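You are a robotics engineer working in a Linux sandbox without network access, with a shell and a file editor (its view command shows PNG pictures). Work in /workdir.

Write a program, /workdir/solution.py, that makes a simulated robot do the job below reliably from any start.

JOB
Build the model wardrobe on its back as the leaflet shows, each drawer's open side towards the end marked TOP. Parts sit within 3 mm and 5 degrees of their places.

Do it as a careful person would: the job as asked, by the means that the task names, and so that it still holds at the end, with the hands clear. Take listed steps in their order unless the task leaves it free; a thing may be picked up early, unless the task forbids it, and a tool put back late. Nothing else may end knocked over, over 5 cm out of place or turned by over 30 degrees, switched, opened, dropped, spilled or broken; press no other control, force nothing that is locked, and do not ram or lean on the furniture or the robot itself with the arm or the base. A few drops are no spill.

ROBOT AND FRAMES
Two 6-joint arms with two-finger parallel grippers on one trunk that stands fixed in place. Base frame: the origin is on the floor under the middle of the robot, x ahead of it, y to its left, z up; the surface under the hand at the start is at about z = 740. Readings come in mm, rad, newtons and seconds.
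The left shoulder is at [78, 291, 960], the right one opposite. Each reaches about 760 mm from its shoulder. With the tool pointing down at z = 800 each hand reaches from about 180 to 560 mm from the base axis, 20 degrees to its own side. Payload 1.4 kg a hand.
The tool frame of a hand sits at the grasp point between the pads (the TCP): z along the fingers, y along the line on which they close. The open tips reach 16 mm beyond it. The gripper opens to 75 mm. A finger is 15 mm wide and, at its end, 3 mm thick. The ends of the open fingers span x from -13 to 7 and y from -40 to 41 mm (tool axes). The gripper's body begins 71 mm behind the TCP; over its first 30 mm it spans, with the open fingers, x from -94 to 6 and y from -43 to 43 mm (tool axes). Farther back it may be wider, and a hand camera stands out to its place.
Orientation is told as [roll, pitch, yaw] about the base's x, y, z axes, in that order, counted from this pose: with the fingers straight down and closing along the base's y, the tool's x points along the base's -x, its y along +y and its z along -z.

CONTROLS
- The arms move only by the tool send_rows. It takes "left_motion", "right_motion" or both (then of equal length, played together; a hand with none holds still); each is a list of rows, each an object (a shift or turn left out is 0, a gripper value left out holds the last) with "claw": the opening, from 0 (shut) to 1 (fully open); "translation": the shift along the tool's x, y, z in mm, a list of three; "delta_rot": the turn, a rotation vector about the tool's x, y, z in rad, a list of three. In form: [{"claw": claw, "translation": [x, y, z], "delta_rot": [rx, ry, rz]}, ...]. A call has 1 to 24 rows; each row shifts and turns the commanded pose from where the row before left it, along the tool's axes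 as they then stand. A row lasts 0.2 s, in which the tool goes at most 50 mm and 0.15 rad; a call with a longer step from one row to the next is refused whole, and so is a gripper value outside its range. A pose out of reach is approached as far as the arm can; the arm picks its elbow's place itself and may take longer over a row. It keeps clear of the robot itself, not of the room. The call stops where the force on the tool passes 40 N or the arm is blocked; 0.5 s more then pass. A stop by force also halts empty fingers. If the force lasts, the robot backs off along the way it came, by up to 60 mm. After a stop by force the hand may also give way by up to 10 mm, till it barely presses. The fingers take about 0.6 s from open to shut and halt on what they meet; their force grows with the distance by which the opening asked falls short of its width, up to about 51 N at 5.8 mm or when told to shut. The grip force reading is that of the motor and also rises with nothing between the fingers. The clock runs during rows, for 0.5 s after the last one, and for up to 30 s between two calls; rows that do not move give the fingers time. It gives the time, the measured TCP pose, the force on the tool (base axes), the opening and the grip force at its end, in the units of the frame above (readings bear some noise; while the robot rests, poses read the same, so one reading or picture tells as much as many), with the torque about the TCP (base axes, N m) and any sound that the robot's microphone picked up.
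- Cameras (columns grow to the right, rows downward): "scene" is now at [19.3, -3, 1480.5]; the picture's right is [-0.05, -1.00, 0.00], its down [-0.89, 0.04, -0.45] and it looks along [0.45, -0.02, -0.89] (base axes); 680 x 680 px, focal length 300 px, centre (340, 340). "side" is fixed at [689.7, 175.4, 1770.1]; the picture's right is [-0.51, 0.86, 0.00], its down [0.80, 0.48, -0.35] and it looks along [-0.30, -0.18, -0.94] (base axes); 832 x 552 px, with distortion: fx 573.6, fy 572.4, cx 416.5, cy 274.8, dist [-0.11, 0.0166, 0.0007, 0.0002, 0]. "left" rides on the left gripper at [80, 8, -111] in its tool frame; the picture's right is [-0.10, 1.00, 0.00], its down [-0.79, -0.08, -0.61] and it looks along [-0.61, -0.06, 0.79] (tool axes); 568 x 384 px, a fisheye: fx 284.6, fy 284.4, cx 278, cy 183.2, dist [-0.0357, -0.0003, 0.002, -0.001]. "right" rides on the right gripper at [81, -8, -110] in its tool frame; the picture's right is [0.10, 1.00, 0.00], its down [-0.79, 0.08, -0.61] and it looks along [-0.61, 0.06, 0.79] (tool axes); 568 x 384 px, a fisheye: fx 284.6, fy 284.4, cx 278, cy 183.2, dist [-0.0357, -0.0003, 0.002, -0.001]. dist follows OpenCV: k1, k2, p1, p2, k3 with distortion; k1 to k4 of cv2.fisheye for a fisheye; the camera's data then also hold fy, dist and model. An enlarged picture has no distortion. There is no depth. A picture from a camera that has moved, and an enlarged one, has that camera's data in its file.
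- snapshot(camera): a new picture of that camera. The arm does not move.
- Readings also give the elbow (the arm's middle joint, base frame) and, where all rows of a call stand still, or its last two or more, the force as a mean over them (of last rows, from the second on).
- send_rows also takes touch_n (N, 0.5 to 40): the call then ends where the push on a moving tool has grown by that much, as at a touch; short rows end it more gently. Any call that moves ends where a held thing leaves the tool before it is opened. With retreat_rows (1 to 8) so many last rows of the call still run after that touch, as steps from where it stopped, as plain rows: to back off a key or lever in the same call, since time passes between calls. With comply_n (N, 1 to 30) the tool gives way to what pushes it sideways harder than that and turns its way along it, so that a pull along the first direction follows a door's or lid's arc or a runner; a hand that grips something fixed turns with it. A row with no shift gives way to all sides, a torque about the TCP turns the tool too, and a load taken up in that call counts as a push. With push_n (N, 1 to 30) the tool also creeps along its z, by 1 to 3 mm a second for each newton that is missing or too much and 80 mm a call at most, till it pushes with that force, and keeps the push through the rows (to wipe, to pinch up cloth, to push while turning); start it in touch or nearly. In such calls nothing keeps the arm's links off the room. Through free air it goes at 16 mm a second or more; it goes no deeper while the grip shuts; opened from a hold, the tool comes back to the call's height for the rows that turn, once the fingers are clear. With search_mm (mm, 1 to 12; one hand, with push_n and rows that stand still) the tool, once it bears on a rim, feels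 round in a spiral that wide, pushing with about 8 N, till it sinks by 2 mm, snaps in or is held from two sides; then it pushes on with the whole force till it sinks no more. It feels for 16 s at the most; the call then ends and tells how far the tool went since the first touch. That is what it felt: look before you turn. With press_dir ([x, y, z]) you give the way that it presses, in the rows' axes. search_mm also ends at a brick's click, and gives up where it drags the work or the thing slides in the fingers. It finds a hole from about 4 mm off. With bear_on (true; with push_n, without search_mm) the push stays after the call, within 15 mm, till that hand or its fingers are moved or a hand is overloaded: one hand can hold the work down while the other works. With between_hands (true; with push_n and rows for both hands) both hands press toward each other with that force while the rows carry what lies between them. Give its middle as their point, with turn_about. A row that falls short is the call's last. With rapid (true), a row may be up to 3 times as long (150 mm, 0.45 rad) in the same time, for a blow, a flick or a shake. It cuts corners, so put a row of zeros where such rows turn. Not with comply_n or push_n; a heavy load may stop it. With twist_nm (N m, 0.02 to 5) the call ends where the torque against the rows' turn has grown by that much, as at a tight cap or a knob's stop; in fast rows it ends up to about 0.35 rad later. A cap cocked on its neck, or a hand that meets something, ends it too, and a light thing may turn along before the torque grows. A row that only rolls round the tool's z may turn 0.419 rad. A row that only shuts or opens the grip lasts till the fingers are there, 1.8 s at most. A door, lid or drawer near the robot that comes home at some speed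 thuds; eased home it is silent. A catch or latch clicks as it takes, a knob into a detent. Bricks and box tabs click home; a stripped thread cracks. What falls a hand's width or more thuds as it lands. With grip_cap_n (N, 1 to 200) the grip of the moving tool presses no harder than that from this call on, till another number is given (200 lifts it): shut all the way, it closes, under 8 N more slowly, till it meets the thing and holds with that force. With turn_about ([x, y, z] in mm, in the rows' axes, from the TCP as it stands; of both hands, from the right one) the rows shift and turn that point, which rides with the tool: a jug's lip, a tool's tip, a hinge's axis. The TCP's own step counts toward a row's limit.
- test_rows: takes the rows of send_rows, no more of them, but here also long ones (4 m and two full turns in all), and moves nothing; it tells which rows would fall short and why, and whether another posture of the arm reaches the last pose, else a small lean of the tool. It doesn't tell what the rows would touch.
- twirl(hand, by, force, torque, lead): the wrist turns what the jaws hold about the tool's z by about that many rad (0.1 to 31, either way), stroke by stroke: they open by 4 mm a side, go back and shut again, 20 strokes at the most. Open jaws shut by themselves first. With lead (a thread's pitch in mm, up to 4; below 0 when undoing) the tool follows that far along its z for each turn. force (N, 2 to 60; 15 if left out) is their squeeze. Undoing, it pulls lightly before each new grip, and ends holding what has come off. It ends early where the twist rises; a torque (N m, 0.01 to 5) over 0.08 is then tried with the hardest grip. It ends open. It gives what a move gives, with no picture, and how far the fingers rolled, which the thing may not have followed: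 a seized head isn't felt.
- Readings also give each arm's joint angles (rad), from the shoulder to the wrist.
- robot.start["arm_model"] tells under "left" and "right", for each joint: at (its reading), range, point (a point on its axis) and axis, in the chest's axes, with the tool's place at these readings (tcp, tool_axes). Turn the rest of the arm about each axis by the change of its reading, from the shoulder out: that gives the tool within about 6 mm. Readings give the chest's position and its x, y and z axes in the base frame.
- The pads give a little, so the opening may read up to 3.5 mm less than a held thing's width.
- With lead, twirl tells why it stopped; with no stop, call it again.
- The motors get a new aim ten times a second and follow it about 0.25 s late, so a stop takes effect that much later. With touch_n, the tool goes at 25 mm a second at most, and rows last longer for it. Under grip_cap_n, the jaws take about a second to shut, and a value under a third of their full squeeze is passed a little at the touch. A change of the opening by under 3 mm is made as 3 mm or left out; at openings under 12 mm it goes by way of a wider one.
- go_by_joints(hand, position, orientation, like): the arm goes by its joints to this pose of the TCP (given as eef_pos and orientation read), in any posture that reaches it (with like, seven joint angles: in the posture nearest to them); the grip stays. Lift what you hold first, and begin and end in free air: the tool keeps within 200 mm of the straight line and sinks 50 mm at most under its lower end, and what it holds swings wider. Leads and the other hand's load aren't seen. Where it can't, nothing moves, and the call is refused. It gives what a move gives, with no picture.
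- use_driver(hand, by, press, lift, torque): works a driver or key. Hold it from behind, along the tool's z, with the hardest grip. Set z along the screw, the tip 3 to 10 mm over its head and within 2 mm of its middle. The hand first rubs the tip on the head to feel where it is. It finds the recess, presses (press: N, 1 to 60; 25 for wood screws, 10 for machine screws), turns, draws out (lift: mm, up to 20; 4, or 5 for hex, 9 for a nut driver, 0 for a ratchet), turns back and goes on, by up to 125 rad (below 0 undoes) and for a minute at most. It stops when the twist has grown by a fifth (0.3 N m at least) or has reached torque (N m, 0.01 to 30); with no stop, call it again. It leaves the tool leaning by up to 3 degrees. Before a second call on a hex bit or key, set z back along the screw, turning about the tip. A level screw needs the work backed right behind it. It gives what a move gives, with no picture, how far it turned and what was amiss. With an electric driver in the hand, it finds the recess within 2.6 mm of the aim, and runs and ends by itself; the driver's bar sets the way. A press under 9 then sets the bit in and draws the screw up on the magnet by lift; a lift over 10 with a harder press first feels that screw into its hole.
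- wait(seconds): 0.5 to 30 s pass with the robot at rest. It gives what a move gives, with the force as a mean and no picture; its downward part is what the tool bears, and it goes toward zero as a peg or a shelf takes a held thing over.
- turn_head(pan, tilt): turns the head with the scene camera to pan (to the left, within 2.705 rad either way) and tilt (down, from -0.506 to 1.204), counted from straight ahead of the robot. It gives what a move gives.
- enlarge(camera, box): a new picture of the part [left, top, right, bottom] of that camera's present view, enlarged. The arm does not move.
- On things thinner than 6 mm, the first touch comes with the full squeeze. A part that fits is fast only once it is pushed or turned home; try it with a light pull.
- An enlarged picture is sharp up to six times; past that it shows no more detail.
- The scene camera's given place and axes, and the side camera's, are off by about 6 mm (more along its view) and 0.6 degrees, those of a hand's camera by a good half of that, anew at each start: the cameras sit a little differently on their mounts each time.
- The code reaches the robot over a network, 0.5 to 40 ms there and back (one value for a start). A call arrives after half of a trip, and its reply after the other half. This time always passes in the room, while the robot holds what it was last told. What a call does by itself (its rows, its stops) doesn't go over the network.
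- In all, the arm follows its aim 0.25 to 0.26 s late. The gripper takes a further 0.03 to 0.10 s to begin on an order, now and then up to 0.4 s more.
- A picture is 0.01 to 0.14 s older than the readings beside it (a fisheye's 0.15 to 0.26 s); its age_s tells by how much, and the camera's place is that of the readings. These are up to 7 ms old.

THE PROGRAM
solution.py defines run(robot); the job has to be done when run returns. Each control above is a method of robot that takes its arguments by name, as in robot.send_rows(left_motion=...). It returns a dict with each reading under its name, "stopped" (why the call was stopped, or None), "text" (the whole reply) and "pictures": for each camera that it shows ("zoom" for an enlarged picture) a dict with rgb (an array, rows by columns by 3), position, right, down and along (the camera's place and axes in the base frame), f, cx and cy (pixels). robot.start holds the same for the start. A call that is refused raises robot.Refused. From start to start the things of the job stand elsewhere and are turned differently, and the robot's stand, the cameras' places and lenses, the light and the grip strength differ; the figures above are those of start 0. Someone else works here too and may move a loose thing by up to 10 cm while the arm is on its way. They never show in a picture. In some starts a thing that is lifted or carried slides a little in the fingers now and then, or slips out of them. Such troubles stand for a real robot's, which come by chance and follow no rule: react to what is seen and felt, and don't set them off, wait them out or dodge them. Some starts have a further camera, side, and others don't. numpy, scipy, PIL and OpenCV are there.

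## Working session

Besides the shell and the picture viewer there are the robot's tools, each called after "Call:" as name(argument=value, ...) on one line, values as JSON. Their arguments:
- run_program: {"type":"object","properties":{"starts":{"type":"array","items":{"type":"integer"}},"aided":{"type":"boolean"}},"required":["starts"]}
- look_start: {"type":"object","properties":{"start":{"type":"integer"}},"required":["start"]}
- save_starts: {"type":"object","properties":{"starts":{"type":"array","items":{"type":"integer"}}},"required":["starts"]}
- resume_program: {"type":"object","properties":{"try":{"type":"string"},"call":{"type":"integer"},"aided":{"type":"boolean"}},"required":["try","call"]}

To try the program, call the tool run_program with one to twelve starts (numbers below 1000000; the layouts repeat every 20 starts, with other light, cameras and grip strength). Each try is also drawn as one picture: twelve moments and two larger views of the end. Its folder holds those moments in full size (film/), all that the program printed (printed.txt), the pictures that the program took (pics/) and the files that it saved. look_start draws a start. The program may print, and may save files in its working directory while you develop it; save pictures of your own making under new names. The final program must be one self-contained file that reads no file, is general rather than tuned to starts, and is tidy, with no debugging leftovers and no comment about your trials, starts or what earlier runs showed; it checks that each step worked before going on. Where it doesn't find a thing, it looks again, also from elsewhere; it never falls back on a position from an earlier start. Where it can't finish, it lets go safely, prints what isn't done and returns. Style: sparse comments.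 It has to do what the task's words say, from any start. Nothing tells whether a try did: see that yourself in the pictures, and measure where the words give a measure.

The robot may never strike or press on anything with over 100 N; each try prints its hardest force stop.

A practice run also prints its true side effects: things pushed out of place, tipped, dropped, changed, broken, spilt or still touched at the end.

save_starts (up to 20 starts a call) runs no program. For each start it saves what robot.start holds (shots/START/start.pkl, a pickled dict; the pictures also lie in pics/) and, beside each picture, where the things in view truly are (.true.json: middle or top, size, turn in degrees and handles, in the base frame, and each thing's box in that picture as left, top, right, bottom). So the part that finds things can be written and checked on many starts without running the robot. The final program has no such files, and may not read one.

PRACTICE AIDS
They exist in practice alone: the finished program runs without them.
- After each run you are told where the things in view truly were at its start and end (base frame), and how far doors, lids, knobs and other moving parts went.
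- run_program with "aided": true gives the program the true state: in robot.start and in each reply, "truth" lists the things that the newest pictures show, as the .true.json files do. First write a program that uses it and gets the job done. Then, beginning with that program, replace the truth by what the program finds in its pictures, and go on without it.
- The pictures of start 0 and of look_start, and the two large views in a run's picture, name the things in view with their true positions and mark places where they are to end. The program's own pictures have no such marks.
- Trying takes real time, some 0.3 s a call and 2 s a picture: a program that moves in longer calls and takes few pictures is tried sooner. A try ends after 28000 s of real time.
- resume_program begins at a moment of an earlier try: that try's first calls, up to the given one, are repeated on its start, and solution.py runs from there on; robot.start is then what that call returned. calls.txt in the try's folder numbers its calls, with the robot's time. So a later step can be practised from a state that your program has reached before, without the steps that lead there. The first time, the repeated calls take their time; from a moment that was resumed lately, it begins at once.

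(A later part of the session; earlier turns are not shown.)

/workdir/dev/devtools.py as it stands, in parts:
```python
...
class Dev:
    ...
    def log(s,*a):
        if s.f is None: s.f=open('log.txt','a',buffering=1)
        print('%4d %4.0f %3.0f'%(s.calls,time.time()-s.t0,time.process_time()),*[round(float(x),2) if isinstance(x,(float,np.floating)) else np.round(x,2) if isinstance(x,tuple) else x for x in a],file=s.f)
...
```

Call:
run_program(starts=[6,7,8,10])

```text
start 6: the program ran to its end; ended at 1429 s after 1174 calls; force stops 0; side effects: none; picture: runs/022_start6/film.png
truly, at the start (base frame, mm): grooved back panel middle [445.0, -26.0, 747.0], turned -90.0 degrees; hanging bay side middle [463.0, 145.0, 782.0], turned -90.0 degrees; drawer bay side middle [463.0, -225.0, 782.0], turned -90.0 degrees; model floor board middle [463.0, 185.0, 782.0], turned -90.0 degrees; model roof board middle [463.0, 225.0, 782.0], turned -90.0 degrees; model divider middle [463.0, -185.0, 782.0], turned -90.0 degrees; model clothes rail middle [465.0, 414.0, 762.0], turned -90.0 degrees; long model shelf middle [387.0, 265.0, 774.0], turned -90.0 degrees; long model shelf middle [539.0, 265.0, 774.0], turned -90.0 degrees; short model shelf middle [390.0, -265.0, 774.0], turned -90.0 degrees; short model shelf middle [536.0, -265.0, 774.0], turned -90.0 degrees; short model shelf middle [390.0, -305.0, 774.0], turned -90.0 degrees; short model shelf middle [536.0, -305.0, 774.0], turned -90.0 degrees; model drawer insert middle [282.0, -301.0, 776.0], turned -22.0 degrees; model drawer insert middle [657.0, -368.0, 776.0], turned 120.0 degrees; model drawer insert middle [563.0, -505.0, 776.0], turned 31.0 degrees
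truly, at the end (base frame, mm): grooved back panel middle [365.0, -24.0, 747.0], turned -90.0 degrees; hanging bay side middle [365.0, 84.0, 782.0], turned -90.0 degrees; drawer bay side middle [364.0, -132.0, 782.0], turned -90.0 degrees; model floor board middle [250.0, -23.0, 782.0], turned 0.0 degrees; model roof board middle [479.0, -24.0, 782.0], turned 0.0 degrees; model divider middle [365.0, -46.0, 782.0], turned -90.0 degrees; model clothes rail middle [408.0, 19.0, 788.0], turned 180.0 degrees; long model shelf middle [440.0, 19.0, 781.0], turned 180.0 degrees; long model shelf middle [295.0, 19.0, 781.0], turned 180.0 degrees; short model shelf middle [430.0, -89.0, 781.0], turned 0.0 degrees; short model shelf middle [295.0, -88.0, 781.0], turned 0.0 degrees; short model shelf middle [384.0, -88.0, 781.0], turned 0.0 degrees; short model shelf middle [339.0, -88.0, 781.0], turned 0.0 degrees; model drawer insert middle [361.0, -88.0, 791.0], turned -90.0 degrees; model drawer insert middle [297.0, -473.0, 777.0], turned 120.0 degrees; model drawer insert middle [317.0, -88.0, 791.0], turned -90.0 degrees
Setback: the hanging side leans.
Setback: the drawer's open side doesn't show.
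Setback: the drawer's open side doesn't show.
Setback: the drawer's open side doesn't show.
Setback: the drawer's open side doesn't show.
Setback: the drawer's open side doesn't show.
Not done: drawer, door, door.

start 7: the program ran to its end; ended at 1874 s after 1618 calls; force stops 0; side effects: none; picture: runs/022_start7/film.png
truly, at the start (base frame, mm): grooved back panel middle [404.0, -13.0, 747.0], turned -93.0 degrees; hanging bay side middle [413.0, 145.0, 782.0], turned -90.0 degrees; drawer bay side middle [413.0, -225.0, 782.0], turned -90.0 degrees; model floor board middle [413.0, 185.0, 782.0], turned -90.0 degrees; model roof board middle [413.0, 225.0, 782.0], turned -90.0 degrees; model divider middle [413.0, -185.0, 782.0], turned -90.0 degrees; model clothes rail middle [415.0, 414.0, 762.0], turned -90.0 degrees; long model shelf middle [337.0, 265.0, 774.0], turned -90.0 degrees; long model shelf middle [489.0, 265.0, 774.0], turned -90.0 degrees; short model shelf middle [340.0, -265.0, 774.0], turned -90.0 degrees; short model shelf middle [486.0, -265.0, 774.0], turned -90.0 degrees; short model shelf middle [340.0, -305.0, 774.0], turned -90.0 degrees; short model shelf middle [486.0, -305.0, 774.0], turned -90.0 degrees; model drawer insert middle [493.0, -524.0, 776.0], turned 65.0 degrees; model drawer insert middle [383.0, -366.0, 776.0], turned 53.0 degrees; model drawer insert middle [627.0, -317.0, 776.0], turned -59.0 degrees
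truly, at the end (base frame, mm): grooved back panel middle [360.0, -18.0, 747.0], turned -92.0 degrees; hanging bay side middle [363.0, 89.0, 782.0], turned -92.0 degrees; drawer bay side middle [356.0, -126.0, 782.0], turned -92.0 degrees; model floor board middle [245.0, -14.0, 782.0], turned -2.0 degrees; model roof board middle [474.0, -22.0, 782.0], turned -2.0 degrees; model divider middle [359.0, -40.0, 782.0], turned -92.0 degrees; model clothes rail middle [404.0, 23.0, 788.0], turned 178.0 degrees; long model shelf middle [291.0, 27.0, 781.0], turned 178.0 degrees; long model shelf middle [436.0, 22.0, 781.0], turned 178.0 degrees; short model shelf middle [422.0, -85.0, 781.0], turned -3.0 degrees; short model shelf middle [332.0, -82.0, 781.0], turned -2.0 degrees; short model shelf middle [376.0, -84.0, 781.0], turned -3.0 degrees; short model shelf middle [288.0, -80.0, 781.0], turned -2.0 degrees; model drawer insert middle [310.0, -81.0, 791.0], turned -92.0 degrees; model drawer insert middle [354.0, -82.0, 791.0], turned -92.0 degrees; model drawer insert middle [266.0, -79.0, 791.0], turned -92.0 degrees
Setback: the roof has come out of its slot.
Setback: the long shelf doesn't find its slot.
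Setback: the drawer is not where it was.
Setback: the right arm stopped in row 7 (right hand): the held thing left the tool; the commanded pose is now the measured one.
Setback: the drawer's open side doesn't show.
WATCHDOG

start 8: the program ran to its end; ended at 650 s after 572 calls; force stops 0; side effects: none; picture: runs/022_start8/film.png
truly, at the start (base frame, mm): grooved back panel middle [385.0, -12.0, 747.0], turned -98.0 degrees; hanging bay side middle [463.0, 145.0, 782.0], turned -90.0 degrees; drawer bay side middle [463.0, -225.0, 782.0], turned -90.0 degrees; model floor board middle [463.0, 185.0, 782.0], turned -90.0 degrees; model roof board middle [463.0, 225.0, 782.0], turned -90.0 degrees; model divider middle [463.0, -185.0, 782.0], turned -90.0 degrees; model clothes rail middle [465.0, 414.0, 762.0], turned -90.0 degrees; long model shelf middle [387.0, 265.0, 774.0], turned -90.0 degrees; long model shelf middle [539.0, 265.0, 774.0], turned -90.0 degrees; short model shelf middle [390.0, -265.0, 774.0], turned -90.0 degrees; short model shelf middle [536.0, -265.0, 774.0], turned -90.0 degrees; short model shelf middle [390.0, -305.0, 774.0], turned -90.0 degrees; short model shelf middle [536.0, -305.0, 774.0], turned -90.0 degrees; model drawer insert middle [417.0, -456.0, 776.0], turned -51.0 degrees; model drawer insert middle [729.0, -334.0, 776.0], turned -119.0 degrees; model drawer insert middle [548.0, -428.0, 776.0], turned 56.0 degrees
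truly, at the end (base frame, mm): grooved back panel middle [355.0, -19.0, 747.0], turned -97.0 degrees; hanging bay side middle [368.0, 88.0, 782.0], turned -97.0 degrees; drawer bay side middle [342.0, -126.0, 782.0], turned -97.0 degrees; model floor board middle [242.0, -5.0, 782.0], turned -7.0 degrees; model roof board middle [469.0, -33.0, 782.0], turned -7.0 degrees; model divider middle [463.0, -185.0, 782.0], turned -90.0 degrees; model clothes rail middle [465.0, 414.0, 762.0], turned -90.0 degrees; long model shelf middle [387.0, 265.0, 774.0], turned -90.0 degrees; long model shelf middle [539.0, 265.0, 774.0], turned -90.0 degrees; short model shelf middle [390.0, -265.0, 774.0], turned -90.0 degrees; short model shelf middle [536.0, -265.0, 774.0], turned -90.0 degrees; short model shelf middle [390.0, -305.0, 774.0], turned -90.0 degrees; short model shelf middle [536.0, -305.0, 774.0], turned -90.0 degrees; model drawer insert middle [417.0, -456.0, 776.0], turned -51.0 degrees; model drawer insert middle [729.0, -334.0, 776.0], turned -119.0 degrees; model drawer insert middle [548.0, -428.0, 776.0], turned 56.0 degrees
Setback: the roof doesn't find its slot.
Setback: the right arm stopped in row 6 (right hand): the held thing left the tool; the commanded pose is now the measured one.
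Setback: the divider is not where it was.
Setback: the divider is not where it was.
Setback: the divider is not where it was.
Not done: divider, rail, long shelf, long shelf, short shelf, short shelf, short shelf, short shelf, drawer, drawer, drawer, door, door.

start 10: the program ran to its end; ended at 1372 s after 1132 calls; force stops 0; side effects: none; picture: runs/022_start10/film.png
truly, at the start (base frame, mm): grooved back panel middle [408.0, -22.0, 747.0], turned -91.0 degrees; hanging bay side middle [463.0, 145.0, 782.0], turned -90.0 degrees; drawer bay side middle [463.0, -225.0, 782.0], turned -90.0 degrees; model floor board middle [463.0, 185.0, 782.0], turned -90.0 degrees; model roof board middle [463.0, 225.0, 782.0], turned -90.0 degrees; model divider middle [463.0, -185.0, 782.0], turned -90.0 degrees; model clothes rail middle [465.0, 414.0, 762.0], turned -90.0 degrees; long model shelf middle [387.0, 265.0, 774.0], turned -90.0 degrees; long model shelf middle [539.0, 265.0, 774.0], turned -90.0 degrees; short model shelf middle [390.0, -265.0, 774.0], turned -90.0 degrees; short model shelf middle [536.0, -265.0, 774.0], turned -90.0 degrees; short model shelf middle [390.0, -305.0, 774.0], turned -90.0 degrees; short model shelf middle [536.0, -305.0, 774.0], turned -90.0 degrees; model drawer insert middle [508.0, -388.0, 776.0], turned 149.0 degrees; model drawer insert middle [281.0, -398.0, 776.0], turned -42.0 degrees; model drawer insert middle [692.0, -384.0, 776.0], turned -59.0 degrees
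truly, at the end (base frame, mm): grooved back panel middle [362.0, -24.0, 747.0], turned -91.0 degrees; hanging bay side middle [363.0, 84.0, 782.0], turned -91.0 degrees; drawer bay side middle [360.0, -132.0, 782.0], turned -91.0 degrees; model floor board middle [247.0, -22.0, 782.0], turned -1.0 degrees; model roof board middle [477.0, -25.0, 782.0], turned -1.0 degrees; model divider middle [361.0, -46.0, 782.0], turned -91.0 degrees; model clothes rail middle [405.0, 18.0, 788.0], turned 179.0 degrees; long model shelf middle [438.0, 18.0, 781.0], turned 179.0 degrees; long model shelf middle [293.0, 20.0, 781.0], turned 179.0 degrees; short model shelf middle [426.0, -89.0, 781.0], turned -1.0 degrees; short model shelf middle [292.0, -87.0, 781.0], turned -1.0 degrees; short model shelf middle [380.0, -88.0, 781.0], turned -1.0 degrees; short model shelf middle [336.0, -88.0, 781.0], turned -1.0 degrees; model drawer insert middle [313.0, -87.0, 791.0], turned -91.0 degrees; model drawer insert middle [357.0, -88.0, 791.0], turned -91.0 degrees; model drawer insert middle [298.0, -471.0, 777.0], turned -60.0 degrees
Setback: the drawer's open side doesn't show.
Setback: the drawer's open side doesn't show.
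Setback: the drawer's open side doesn't show.
Setback: the drawer's open side doesn't show.
Setback: the drawer's open side doesn't show.
Not done: drawer, door, door.
```

```bash
cd /workdir; for s in 6 7 8 10; do echo "== $s"; grep "TROUBLE\|STOPPED\|UNSEATED\|GONE\|PASS\|identify\|ANCHOR\|END\|facing\|WATCHDOG" runs/022_start$s/log.txt | cut -c1-150; grep CHECKPOINT runs/022_start$s/log.txt | awk '{printf "%s:%s%s%s ",$1,$5,$6,$7}'; echo; done
```

```text
== 6
  10   47  19 facing 1 0.49
  10   55  23 facing 1 0.47
 264  427  54 TROUBLE the hanging side leans
 877 1522 137 facing -1 0.31
 963 1676 152 facing 1 0.3
1074 1907 170 TROUBLE the drawer's open side doesn't show
1090 1952 174 TROUBLE the drawer's open side doesn't show
1106 1992 179 TROUBLE the drawer's open side doesn't show
1122 2030 184 TROUBLE the drawer's open side doesn't show
1138 2071 189 TROUBLE the drawer's open side doesn't show
1174 2130 192 END rss 266
0:[00] 49:[00] 93:[10] 154:[20] 182:[20] 264:[21] 288:[20] 353:[30] 382:[30] 442:[40] 497:[50] 549:[60] 603:[70] 652:[80] 700:[90] 749:[100] 799:[110] 857:[120] 889:[120] 941:[130] 984:[130] 1042:[140] 1074:[141] 1081:[140] 1090:[141] 1097:[140] 1106:[141] 1113:[140] 1122:[141] 1129:[140] 1138:[141] 
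== 7
  10   47  20 facing 1 0.43
  10   54  23 facing 1 0.41
  10   61  27 facing 1 0.81
 335  504  55 TROUBLE the roof has come out of its slot
 784 1277 117 TROUBLE the long shelf doesn't find its slot
1067 1900 175 TROUBLE the drawer is not where it was
1079 1919 181 facing 1 0.44
1104 1972 185 facing -1 0.93
1171 2116 203 facing 1 0.29
1285 2313 226 STOPPED stopped in row 7 (right hand): the held thing left the tool; the commanded pose is now the measured one
1285 2313 226 TROUBLE the right arm stopped in row 7 (right hand): the held thing left the tool; the commanded pose is now the measured one
1297 2330 231 facing 1 0.82
1331 2383 239 TROUBLE the drawer's open side doesn't show
1341 2400 242 facing -1 0.8
1612 2986 295 UNSEATED door [-0.21 -3.17  4.34 -5.35  0.6   0.19]
1618 3000 296 WATCHDOG   File "solution.py", line 975, in send
    def late(*a): print('WATCHDOG'); dev.log('WATCHDOG',''.join(traceback.format_stack()[-6:])); os._exit(0)
0:[00] 48:[00] 168:[10] 238:[20] 266:[20] 335:[21] 344:[20] 423:[30] 451:[30] 520:[40] 605:[50] 654:[60] 712:[70] 784:[71] 793:[70] 839:[80] 888:[90] 938:[100] 1011:[110] 1060:[120] 1067:[121] 1081:[120] 1151:[130] 1194:[130] 1265:[140] 1285:[141] 1299:[140] 1331:[141] 1338:[140] 1355:[140] 1423:[150] 1453:[150] 1504:[160] 1534:[160] 1613:[160] 
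== 8
  10   43  18 facing 1 0.51
 294  471  54 TROUBLE the roof doesn't find its slot
 508  783  78 STOPPED stopped in row 6 (right hand): the held thing left the tool; the commanded pose is now the measured one
 508  783  78 TROUBLE the right arm stopped in row 6 (right hand): the held thing left the tool; the commanded pose is now the measured one
 520  807  84 UNSEATED divider [-0.34 -0.01  5.94  0.37 -0.95  0.07]
 528  821  85 TROUBLE the divider is not where it was
 541  846  92 UNSEATED divider [ 0.37  0.73  5.23  0.94 -1.22  0.06]
 548  858  93 TROUBLE the divider is not where it was
 568  895  98 TROUBLE the divider is not where it was
 572  903  98 END rss 278
0:[00] 48:[00] 106:[10] 182:[20] 212:[20] 294:[21] 309:[20] 369:[30] 403:[30] 493:[40] 508:[41] 521:[40] 528:[41] 542:[40] 548:[41] 562:[40] 
== 10
  10   58  27 facing 1 0.79
 860 1510 134 facing -1 0.3
 958 1683 152 facing -1 0.92
1029 1846 165 TROUBLE the drawer's open side doesn't show
1045 1887 169 TROUBLE the drawer's open side doesn't show
1061 1924 173 TROUBLE the drawer's open side doesn't show
1077 1969 177 TROUBLE the drawer's open side doesn't show
1093 2009 181 TROUBLE the drawer's open side doesn't show
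1132 2081 184 END rss 265
0:[00] 45:[00] 92:[10] 173:[20] 201:[20] 278:[30] 306:[30] 381:[40] 455:[50] 529:[60] 584:[70] 638:[80] 688:[90] 738:[100] 788:[110] 840:[120] 873:[120] 938:[130] 1002:[140] 1029:[141] 1036:[140] 1045:[141] 1052:[140] 1061:[141] 1068:[140] 1077:[141] 1084:[140] 1093:[141] 
```

```bash
cd /workdir; cat > dev/wipes.py <<'E'
import sys,re,numpy as np
for run in sys.argv[1:]:
    print('==',run); cur=None; out=[]; plan=''
    def flush():
        if cur: print(cur,' '.join(out))
    for l in open('/workdir/runs/%s/log.txt'%run):
        w=l.split()
        if len(w)<4: continue
        arr=lambda:[np.array(x.split(),float) for x in re.findall(r'\[([^\]]*)\]',l)]
        if w[3]=='PLAN': plan=' '.join(w[4:]).split(' [')[0]
        if w[3]=='hover': flush(); cur='%4s %-18s'%(w[0],re.sub(r' [\d.]+$','',plan)); out=[]
        if w[3]=='line': out.append('.')
        if w[3]=='wipe': e=arr()[0]; out.append('w%s(%.1f,%.1f)'%('+' if w[4]=='1' else '-',e[0],e[1]))
        if w[3]=='work':
            g,s,e=arr()[:3]; k=0 if g[2]>0 else 1
            out.append('%s%.1f'%('ab'[k],e[1+3*k]))
        if w[3] in('down','bottom','centre','door'): out.append(w[3][:2])
        if w[3] in('TROUBLE','UNSEATED','GONE'): out.append('<'+' '.join(w[3:12])[:40]+'>')
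    flush()
E
python3 dev/wipes.py 022_start6 022_start7 022_start8 022_start10 | cut -c1-260
```

```text
== 022_start6
  70 hanging side left  . a0.4 . b0.2
 123 drawer side right  . a-0.3 . . b0.3
 207 roof right         . . w-(1.9,-0.2) w-(1.6,-0.1) . . . b-0.4 do ce do <TROUBLE the hanging side leans>
 292 roof right         . . . w-(2.1,-0.2) w-(1.5,-0.0) . . b0.2 do do do
 405 floor right        . . w+(0.9,0.2) . b-0.0 do do do
 461 divider right      . . w+(0.6,1.3) . . b0.8 do do
 516 rail left          . . w+(1.0,0.2) . b-0.1 do
 569 long shelf left    . . w+(2.2,0.3) w+(0.8,0.0) . b-0.2 do
 623 long shelf left    . . w+(1.3,-0.3) . b-0.5 do
 672 short shelf right  . . w+(2.4,0.1) . b-0.3 do
 720 short shelf right  . . w+(2.3,0.2) . b-0.1 do
 770 short shelf right  . . w+(2.1,0.1) . b0.5 do
 822 short shelf right  . . w+(2.1,0.2) . . b0.2 do
 910 drawer right       . a-0.4 . b-1.2 . b0.4 do
1006 drawer right       . . a1.0 . . b-1.4 . b0.7 do <TROUBLE the drawer's open side doesn't s> <TROUBLE the drawer's open side doesn't s> <TROUBLE the drawer's open side doesn't s> <TROUBLE the drawer's open side doesn't s> <TROUBLE the drawer's open side doe
== 022_start7
  76 hanging side left  . . a-1.2 . . . . b-1.1 b-1.0 b-1.0 b0.6 . b-0.4 b0.2
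 200 drawer side right  . a2.0 a2.1 a-0.4 . . b0.5
 289 roof right         . . w-(1.7,-0.1) . . . . <TROUBLE the roof has come out of its slo>
 348 roof right         . . w-(2.2,-0.2) w-(2.0,-0.1) . . w-(2.6,0.5) w-(1.0,0.1) . . . . b0.1 do do do
 471 floor left         . . w-(1.0,0.1) . . b1.8 do do do
 541 divider right      . . w-(2.6,-0.4) w-(2.3,-2.4) . w-(2.5,-0.3) w-(1.9,-0.0) . w-(1.9,-0.1) w-(1.6,0.1) . . b1.8 do do bo
 625 rail left          . . w+(1.1,0.2) . b-0.3 do
 674 long shelf left    . . w+(2.4,0.3) w+(1.7,0.2) . b-0.1 do
 732 long shelf left    . . w+(2.4,0.2) w+(2.4,0.1) . . w+(2.8,0.2) w+(2.3,0.1) . . w+(3.2,0.3) w+(2.3,0.1) . . w+(2.5,3.0) <TROUBLE the long shelf doesn't find its >
 797 long shelf left    . . w+(2.6,0.2) w+(2.3,0.4) . . w+(1.6,0.5) . b-0.1 do
 859 short shelf right  . . w+(2.0,0.1) . b-0.3 do
 909 short shelf right  . . w+(2.5,-0.1) . b-0.2 do
 958 short shelf right  . . w+(2.6,0.1) w+(2.4,0.2) . . . . b0.2 do
1032 short shelf right  . . w+(2.3,0.2) . b-0.2 do <TROUBLE the drawer is not where it was>
1107 drawer right       . . . a-0.0 . b-2.4 . b-0.7 do
1214 drawer right       . . a-0.2 . . b-1.7 . . . b-0.7 do <TROUBLE the right arm stopped in row 7 (> <TROUBLE the drawer's open side doesn't s>
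1375 drawer right       . . a-0.3 . . . b-0.5 . b0.3 do
1473 door left          . a3.2 . b1.7 do do do
1555 door left          . . a3.5 a2.7 . b3.7 do do do do do do <UNSEATED door [-0.21 -3.17 4.34 -5.35 0.>
== 022_start8
  67 hanging side left  . a-0.2 . . b-0.1 b0.3
 136 drawer side right  . . . . a-0.3 . . b0.3 b-0.1
 234 roof right         . . w-(2.0,-0.0) w-(2.1,0.1) . w-(3.3,-0.2) w-(1.8,0.1) . . w-(2.8,1.0) w-(1.8,0.1) . . w-(3.4,-0.2) w-(3.2,-0.1) <TROUBLE the roof doesn't find its slot>
 313 roof right         . . w-(1.5,0.4) . . . . b-0.9 do do do
 423 floor left         . . w+(0.7,-0.3) . . . . b0.1 do do do <TROUBLE the right arm stopped in row 6 (> <UNSEATED divider [-0.34 -0.01 5.94 0.37 > <TROUBLE the divider is not where it was> <UNSEATED divider [ 0.37 0.73 5.23 0.94 -> <TROUBLE the divider is no
== 022_start10
  64 hanging side left  . a-0.3 . b0.2 b-0.5
 121 drawer side right  . a-0.3 . . . . b0.1
 223 roof right         . . w-(0.9,0.1) . . . b0.2 do do do
 330 floor right        . . w+(1.7,0.0) . . . b-0.5 do do do
 400 divider right      . . w+(3.4,3.4) . . w+(1.9,1.7) w+(-0.0,1.5) . . b0.3 do do
 475 rail left          . . w+(1.8,0.7) . . . . b0.5 do
 549 long shelf left    . . w+(1.7,0.1) . . b0.0 do
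 604 long shelf left    . . w+(1.1,-0.3) . b-0.9 do
 658 short shelf right  . . w+(2.1,-0.1) . b-0.3 do
 708 short shelf right  . . w+(2.3,0.1) . b-0.0 do
 760 short shelf right  . . w+(2.0,0.3) . b-0.1 do
 809 short shelf right  . . w+(3.2,-0.8) w+(2.2,0.3) . b0.1 do
 894 drawer right       . . a-0.5 . b-2.2 . . b0.1 do
 961 drawer right       . . a-0.5 . b-2.2 . b0.1 do <TROUBLE the drawer's open side doesn't s> <TROUBLE the drawer's open side doesn't s> <TROUBLE the drawer's open side doesn't s> <TROUBLE the drawer's open side doesn't s> <TROUBLE the drawer's open side does
```

```bash
cd /workdir; awk '$1>=493' runs/022_start8/log.txt | cut -c1-170 | head -70; grep -n "^50[4-9] " runs/022_start8/calls.txt
```

```text
 493  754  76 CHECKPOINT [4 0]
 493  755  76 PLAN divider right 0.51 [-2.55  0.   56.87] [ 0.17  0.   -0.98] [0. 1. 0.]
 497  762  77       improve divider 1686.0 1666.0 [-0.03 -0.07  0.01  0.02  0.    0.01]
 497  763  77       improve short shelf 1686.0 1750.0 [-6.69 -0.03  0.13 -0.02  0.   -0.15]
 497  763  77    obs top 0.88/993 own 0.89/1018  dh [ 0.2  0.   1.2  0.2 -0.1 -0. ]  motor [-0.1 -0.4  0.9 -0.1 -0.2 -0.1]
 497  763  78 pick divider 35.03 [  0.95 256.  ] [  1.98  -0.67 -67.77  -0.5    0.05  -0.13]
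 501  768  78    obs top 0.91/992 own 0.87/993  dh [ 0.6  0.3 -0.2 -0.2  0.1  0.1]  motor [-1.4 -0.2  0.4  0.2  0.3 -0.2]
 501  768  78 pick divider 0 [  0.93 252.  ] [  0.91  -0.16 -35.5    0.02  -0.43   0.19]
 504  773  78    obs top 0.92/977 own 0.88/892  dh [ 0.4 -0.2  0.3  0.   0.  -0.1]  motor [-0.5  0.5 -0.2 -0.1  0.2  0. ]
 504  773  78 pick divider 0 [  0.96 238.  ] [-0.06 -0.31 -0.07  0.08 -0.17  0.1 ]
 506  777  78 gripped 8.4
 508  783  78 STOPPED stopped in row 6 (right hand): the held thing left the tool; the commanded pose is now the measured one
 508  783  78 TROUBLE the right arm stopped in row 6 (right hand): the held thing left the tool; the commanded pose is now the measured one
 508  783  78 CHECKPOINT [4 1]
 519  800  83 discover drawer None [  0.   0. 740.] 0.0
 519  801  83 near? divider [  0.8 152. ] [ -0.7  -21.8   16.09]
 520  807  84       improve hanging side 1141.0 1077.0 [ 0.05 -0.04 -0.1  -0.05 -0.01  0.  ]
 520  807  84       improve drawer side 1141.0 1067.0 [-0.1   0.1   0.19  0.06 -0.    0.  ]
 520  807  84 built 1.00/191 1.00/129 1.00/113 1.00/173 0.80/99
 520  807  84 UNSEATED divider [-0.34 -0.01  5.94  0.37 -0.95  0.07]
 521  808  84 CHECKPOINT [4 0]
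 521  808  84 PLAN divider right 0.23 [-1.   0.  55.9] [ 0.  0. -1.] [0. 1. 0.]
 526  817  85       improve divider 1525.0 1568.0 [ 0.01 -0.51 -6.89 -0.46  0.42 -0.02]
 526  817  85    obs top 0.93/920 own 0.84/898  dh [ 0.9 -0.9  0.1 -0.1  0.  -0.2]  motor [-0.3 -0.3 -4.1 -0.2  0.6  0.1]
 526  817  85 pick divider 37.9 [ 0.44 68.  ] [ -0.62   1.21 -73.09  -0.56   0.53  -0.2 ]
 528  821  85 TROUBLE the divider is not where it was
 528  821  85 CHECKPOINT [4 1]
 534  830  86       improve divider 1020.0 998.0 [ 0.01  0.04 -0.35  0.07  0.09 -0.03]
 540  840  90 discover drawer None [  0.   0. 740.] 0.0
 540  840  91 near? divider [  0.89 285.  ] [ -0.52 -21.44  16.74]
 541  846  92       improve hanging side 1126.0 1101.0 [-0.01  0.01  0.01  0.01 -0.    0.  ]
 541  846  92       improve drawer side 1126.0 1104.0 [ 0.05  0.16 -0.19  0.15  0.    0.  ]
 541  846  92 built 1.00/192 1.00/130 1.00/115 0.99/176 0.83/118
 541  846  92 UNSEATED divider [ 0.37  0.73  5.23  0.94 -1.22  0.06]
 542  848  92 CHECKPOINT [4 0]
 542  848  92 PLAN divider right 0.23 [-1.   0.  55.9] [ 0.  0. -1.] [0. 1. 0.]
 546  855  92       improve divider 1571.0 1541.0 [  0.25   0.32 -11.97   1.97  -1.58   0.13]
 546  855  92    obs top 0.92/922 own 0.84/904  dh [-0.   0.1  0.1 -0.  -0.1  0. ]  motor [ 0.8 -0.7  0.1  0.  -0.  -0.1]
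 546  855  93 pick divider 38.43 [ 0.39 56.  ] [  1.38   1.32 -67.45   0.15  -0.04  -0.32]
 548  858  93 TROUBLE the divider is not where it was
 548  858  93 CHECKPOINT [4 1]
 554  870  93       improve divider 1075.0 1169.0 [ 0.31  0.04  2.99  0.02 -0.73  0.  ]
 560  878  96 discover drawer None [  0.   0. 740.] 0.0
 561  883  97       improve hanging side 1114.0 1062.0 [-0.03 -0.05  0.02 -0.02  0.01 -0.  ]
 561  883  97       improve drawer side 1114.0 1065.0 [-0.05  0.    0.1  -0.01  0.01 -0.  ]
 561  883  97 built 1.00/191 1.00/130 1.00/115 1.00/190
 562  884  97 CHECKPOINT [4 0]
 562  884  97 PLAN divider right 0.23 [-1.   0.  55.9] [ 0.  0. -1.] [0. 1. 0.]
 566  891  98       improve divider 1556.0 1562.0 [-0.47  0.49 -5.33  0.53  0.39 -0.22]
 566  891  98    obs top 0.93/918 own 0.82/905  dh [-0.2  0.2  0.3 -0.   0.1  0. ]  motor [-0.1 -0.8  0.6 -0.1  0.1 -0. ]
 566  891  98 pick divider 39.85 [ 0.32 46.  ] [  4.4    2.46 -70.16  -0.12  -0.67  -0.56]
 568  895  98 TROUBLE the divider is not where it was
 572  903  98 END rss 278
504:504 561.0 s enlarge
505:505 562.5 s send_rows
506:506 564.2 s send_rows
507:507 566.1 s send_rows
508:508 567.6 s send_rows
509:509 568.8 s send_rows
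```

View /workdir/runs/022_start8/i0520.jpg

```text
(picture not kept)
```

```bash
cd /workdir; ls; wc -l src/*; cat dev/cfg.json; ls runs 2>/dev/null | head -30
```

```text
dev
pics
runs
shots
solution.py
src
start0
   244 src/a_geom.py
   383 src/b_vision.py
   124 src/c_model.py
    72 src/d_kin.py
   259 src/e_arm.py
   396 src/f_bench.py
   283 src/g_plan.py
   631 src/h_job.py
  2392 total
{"upto":17,"limit":3000}
016_start0
016_start1
016_start9
019_start9
020_start29
020_start3
020_start4
022_start10
022_start6
022_start7
022_start8
```

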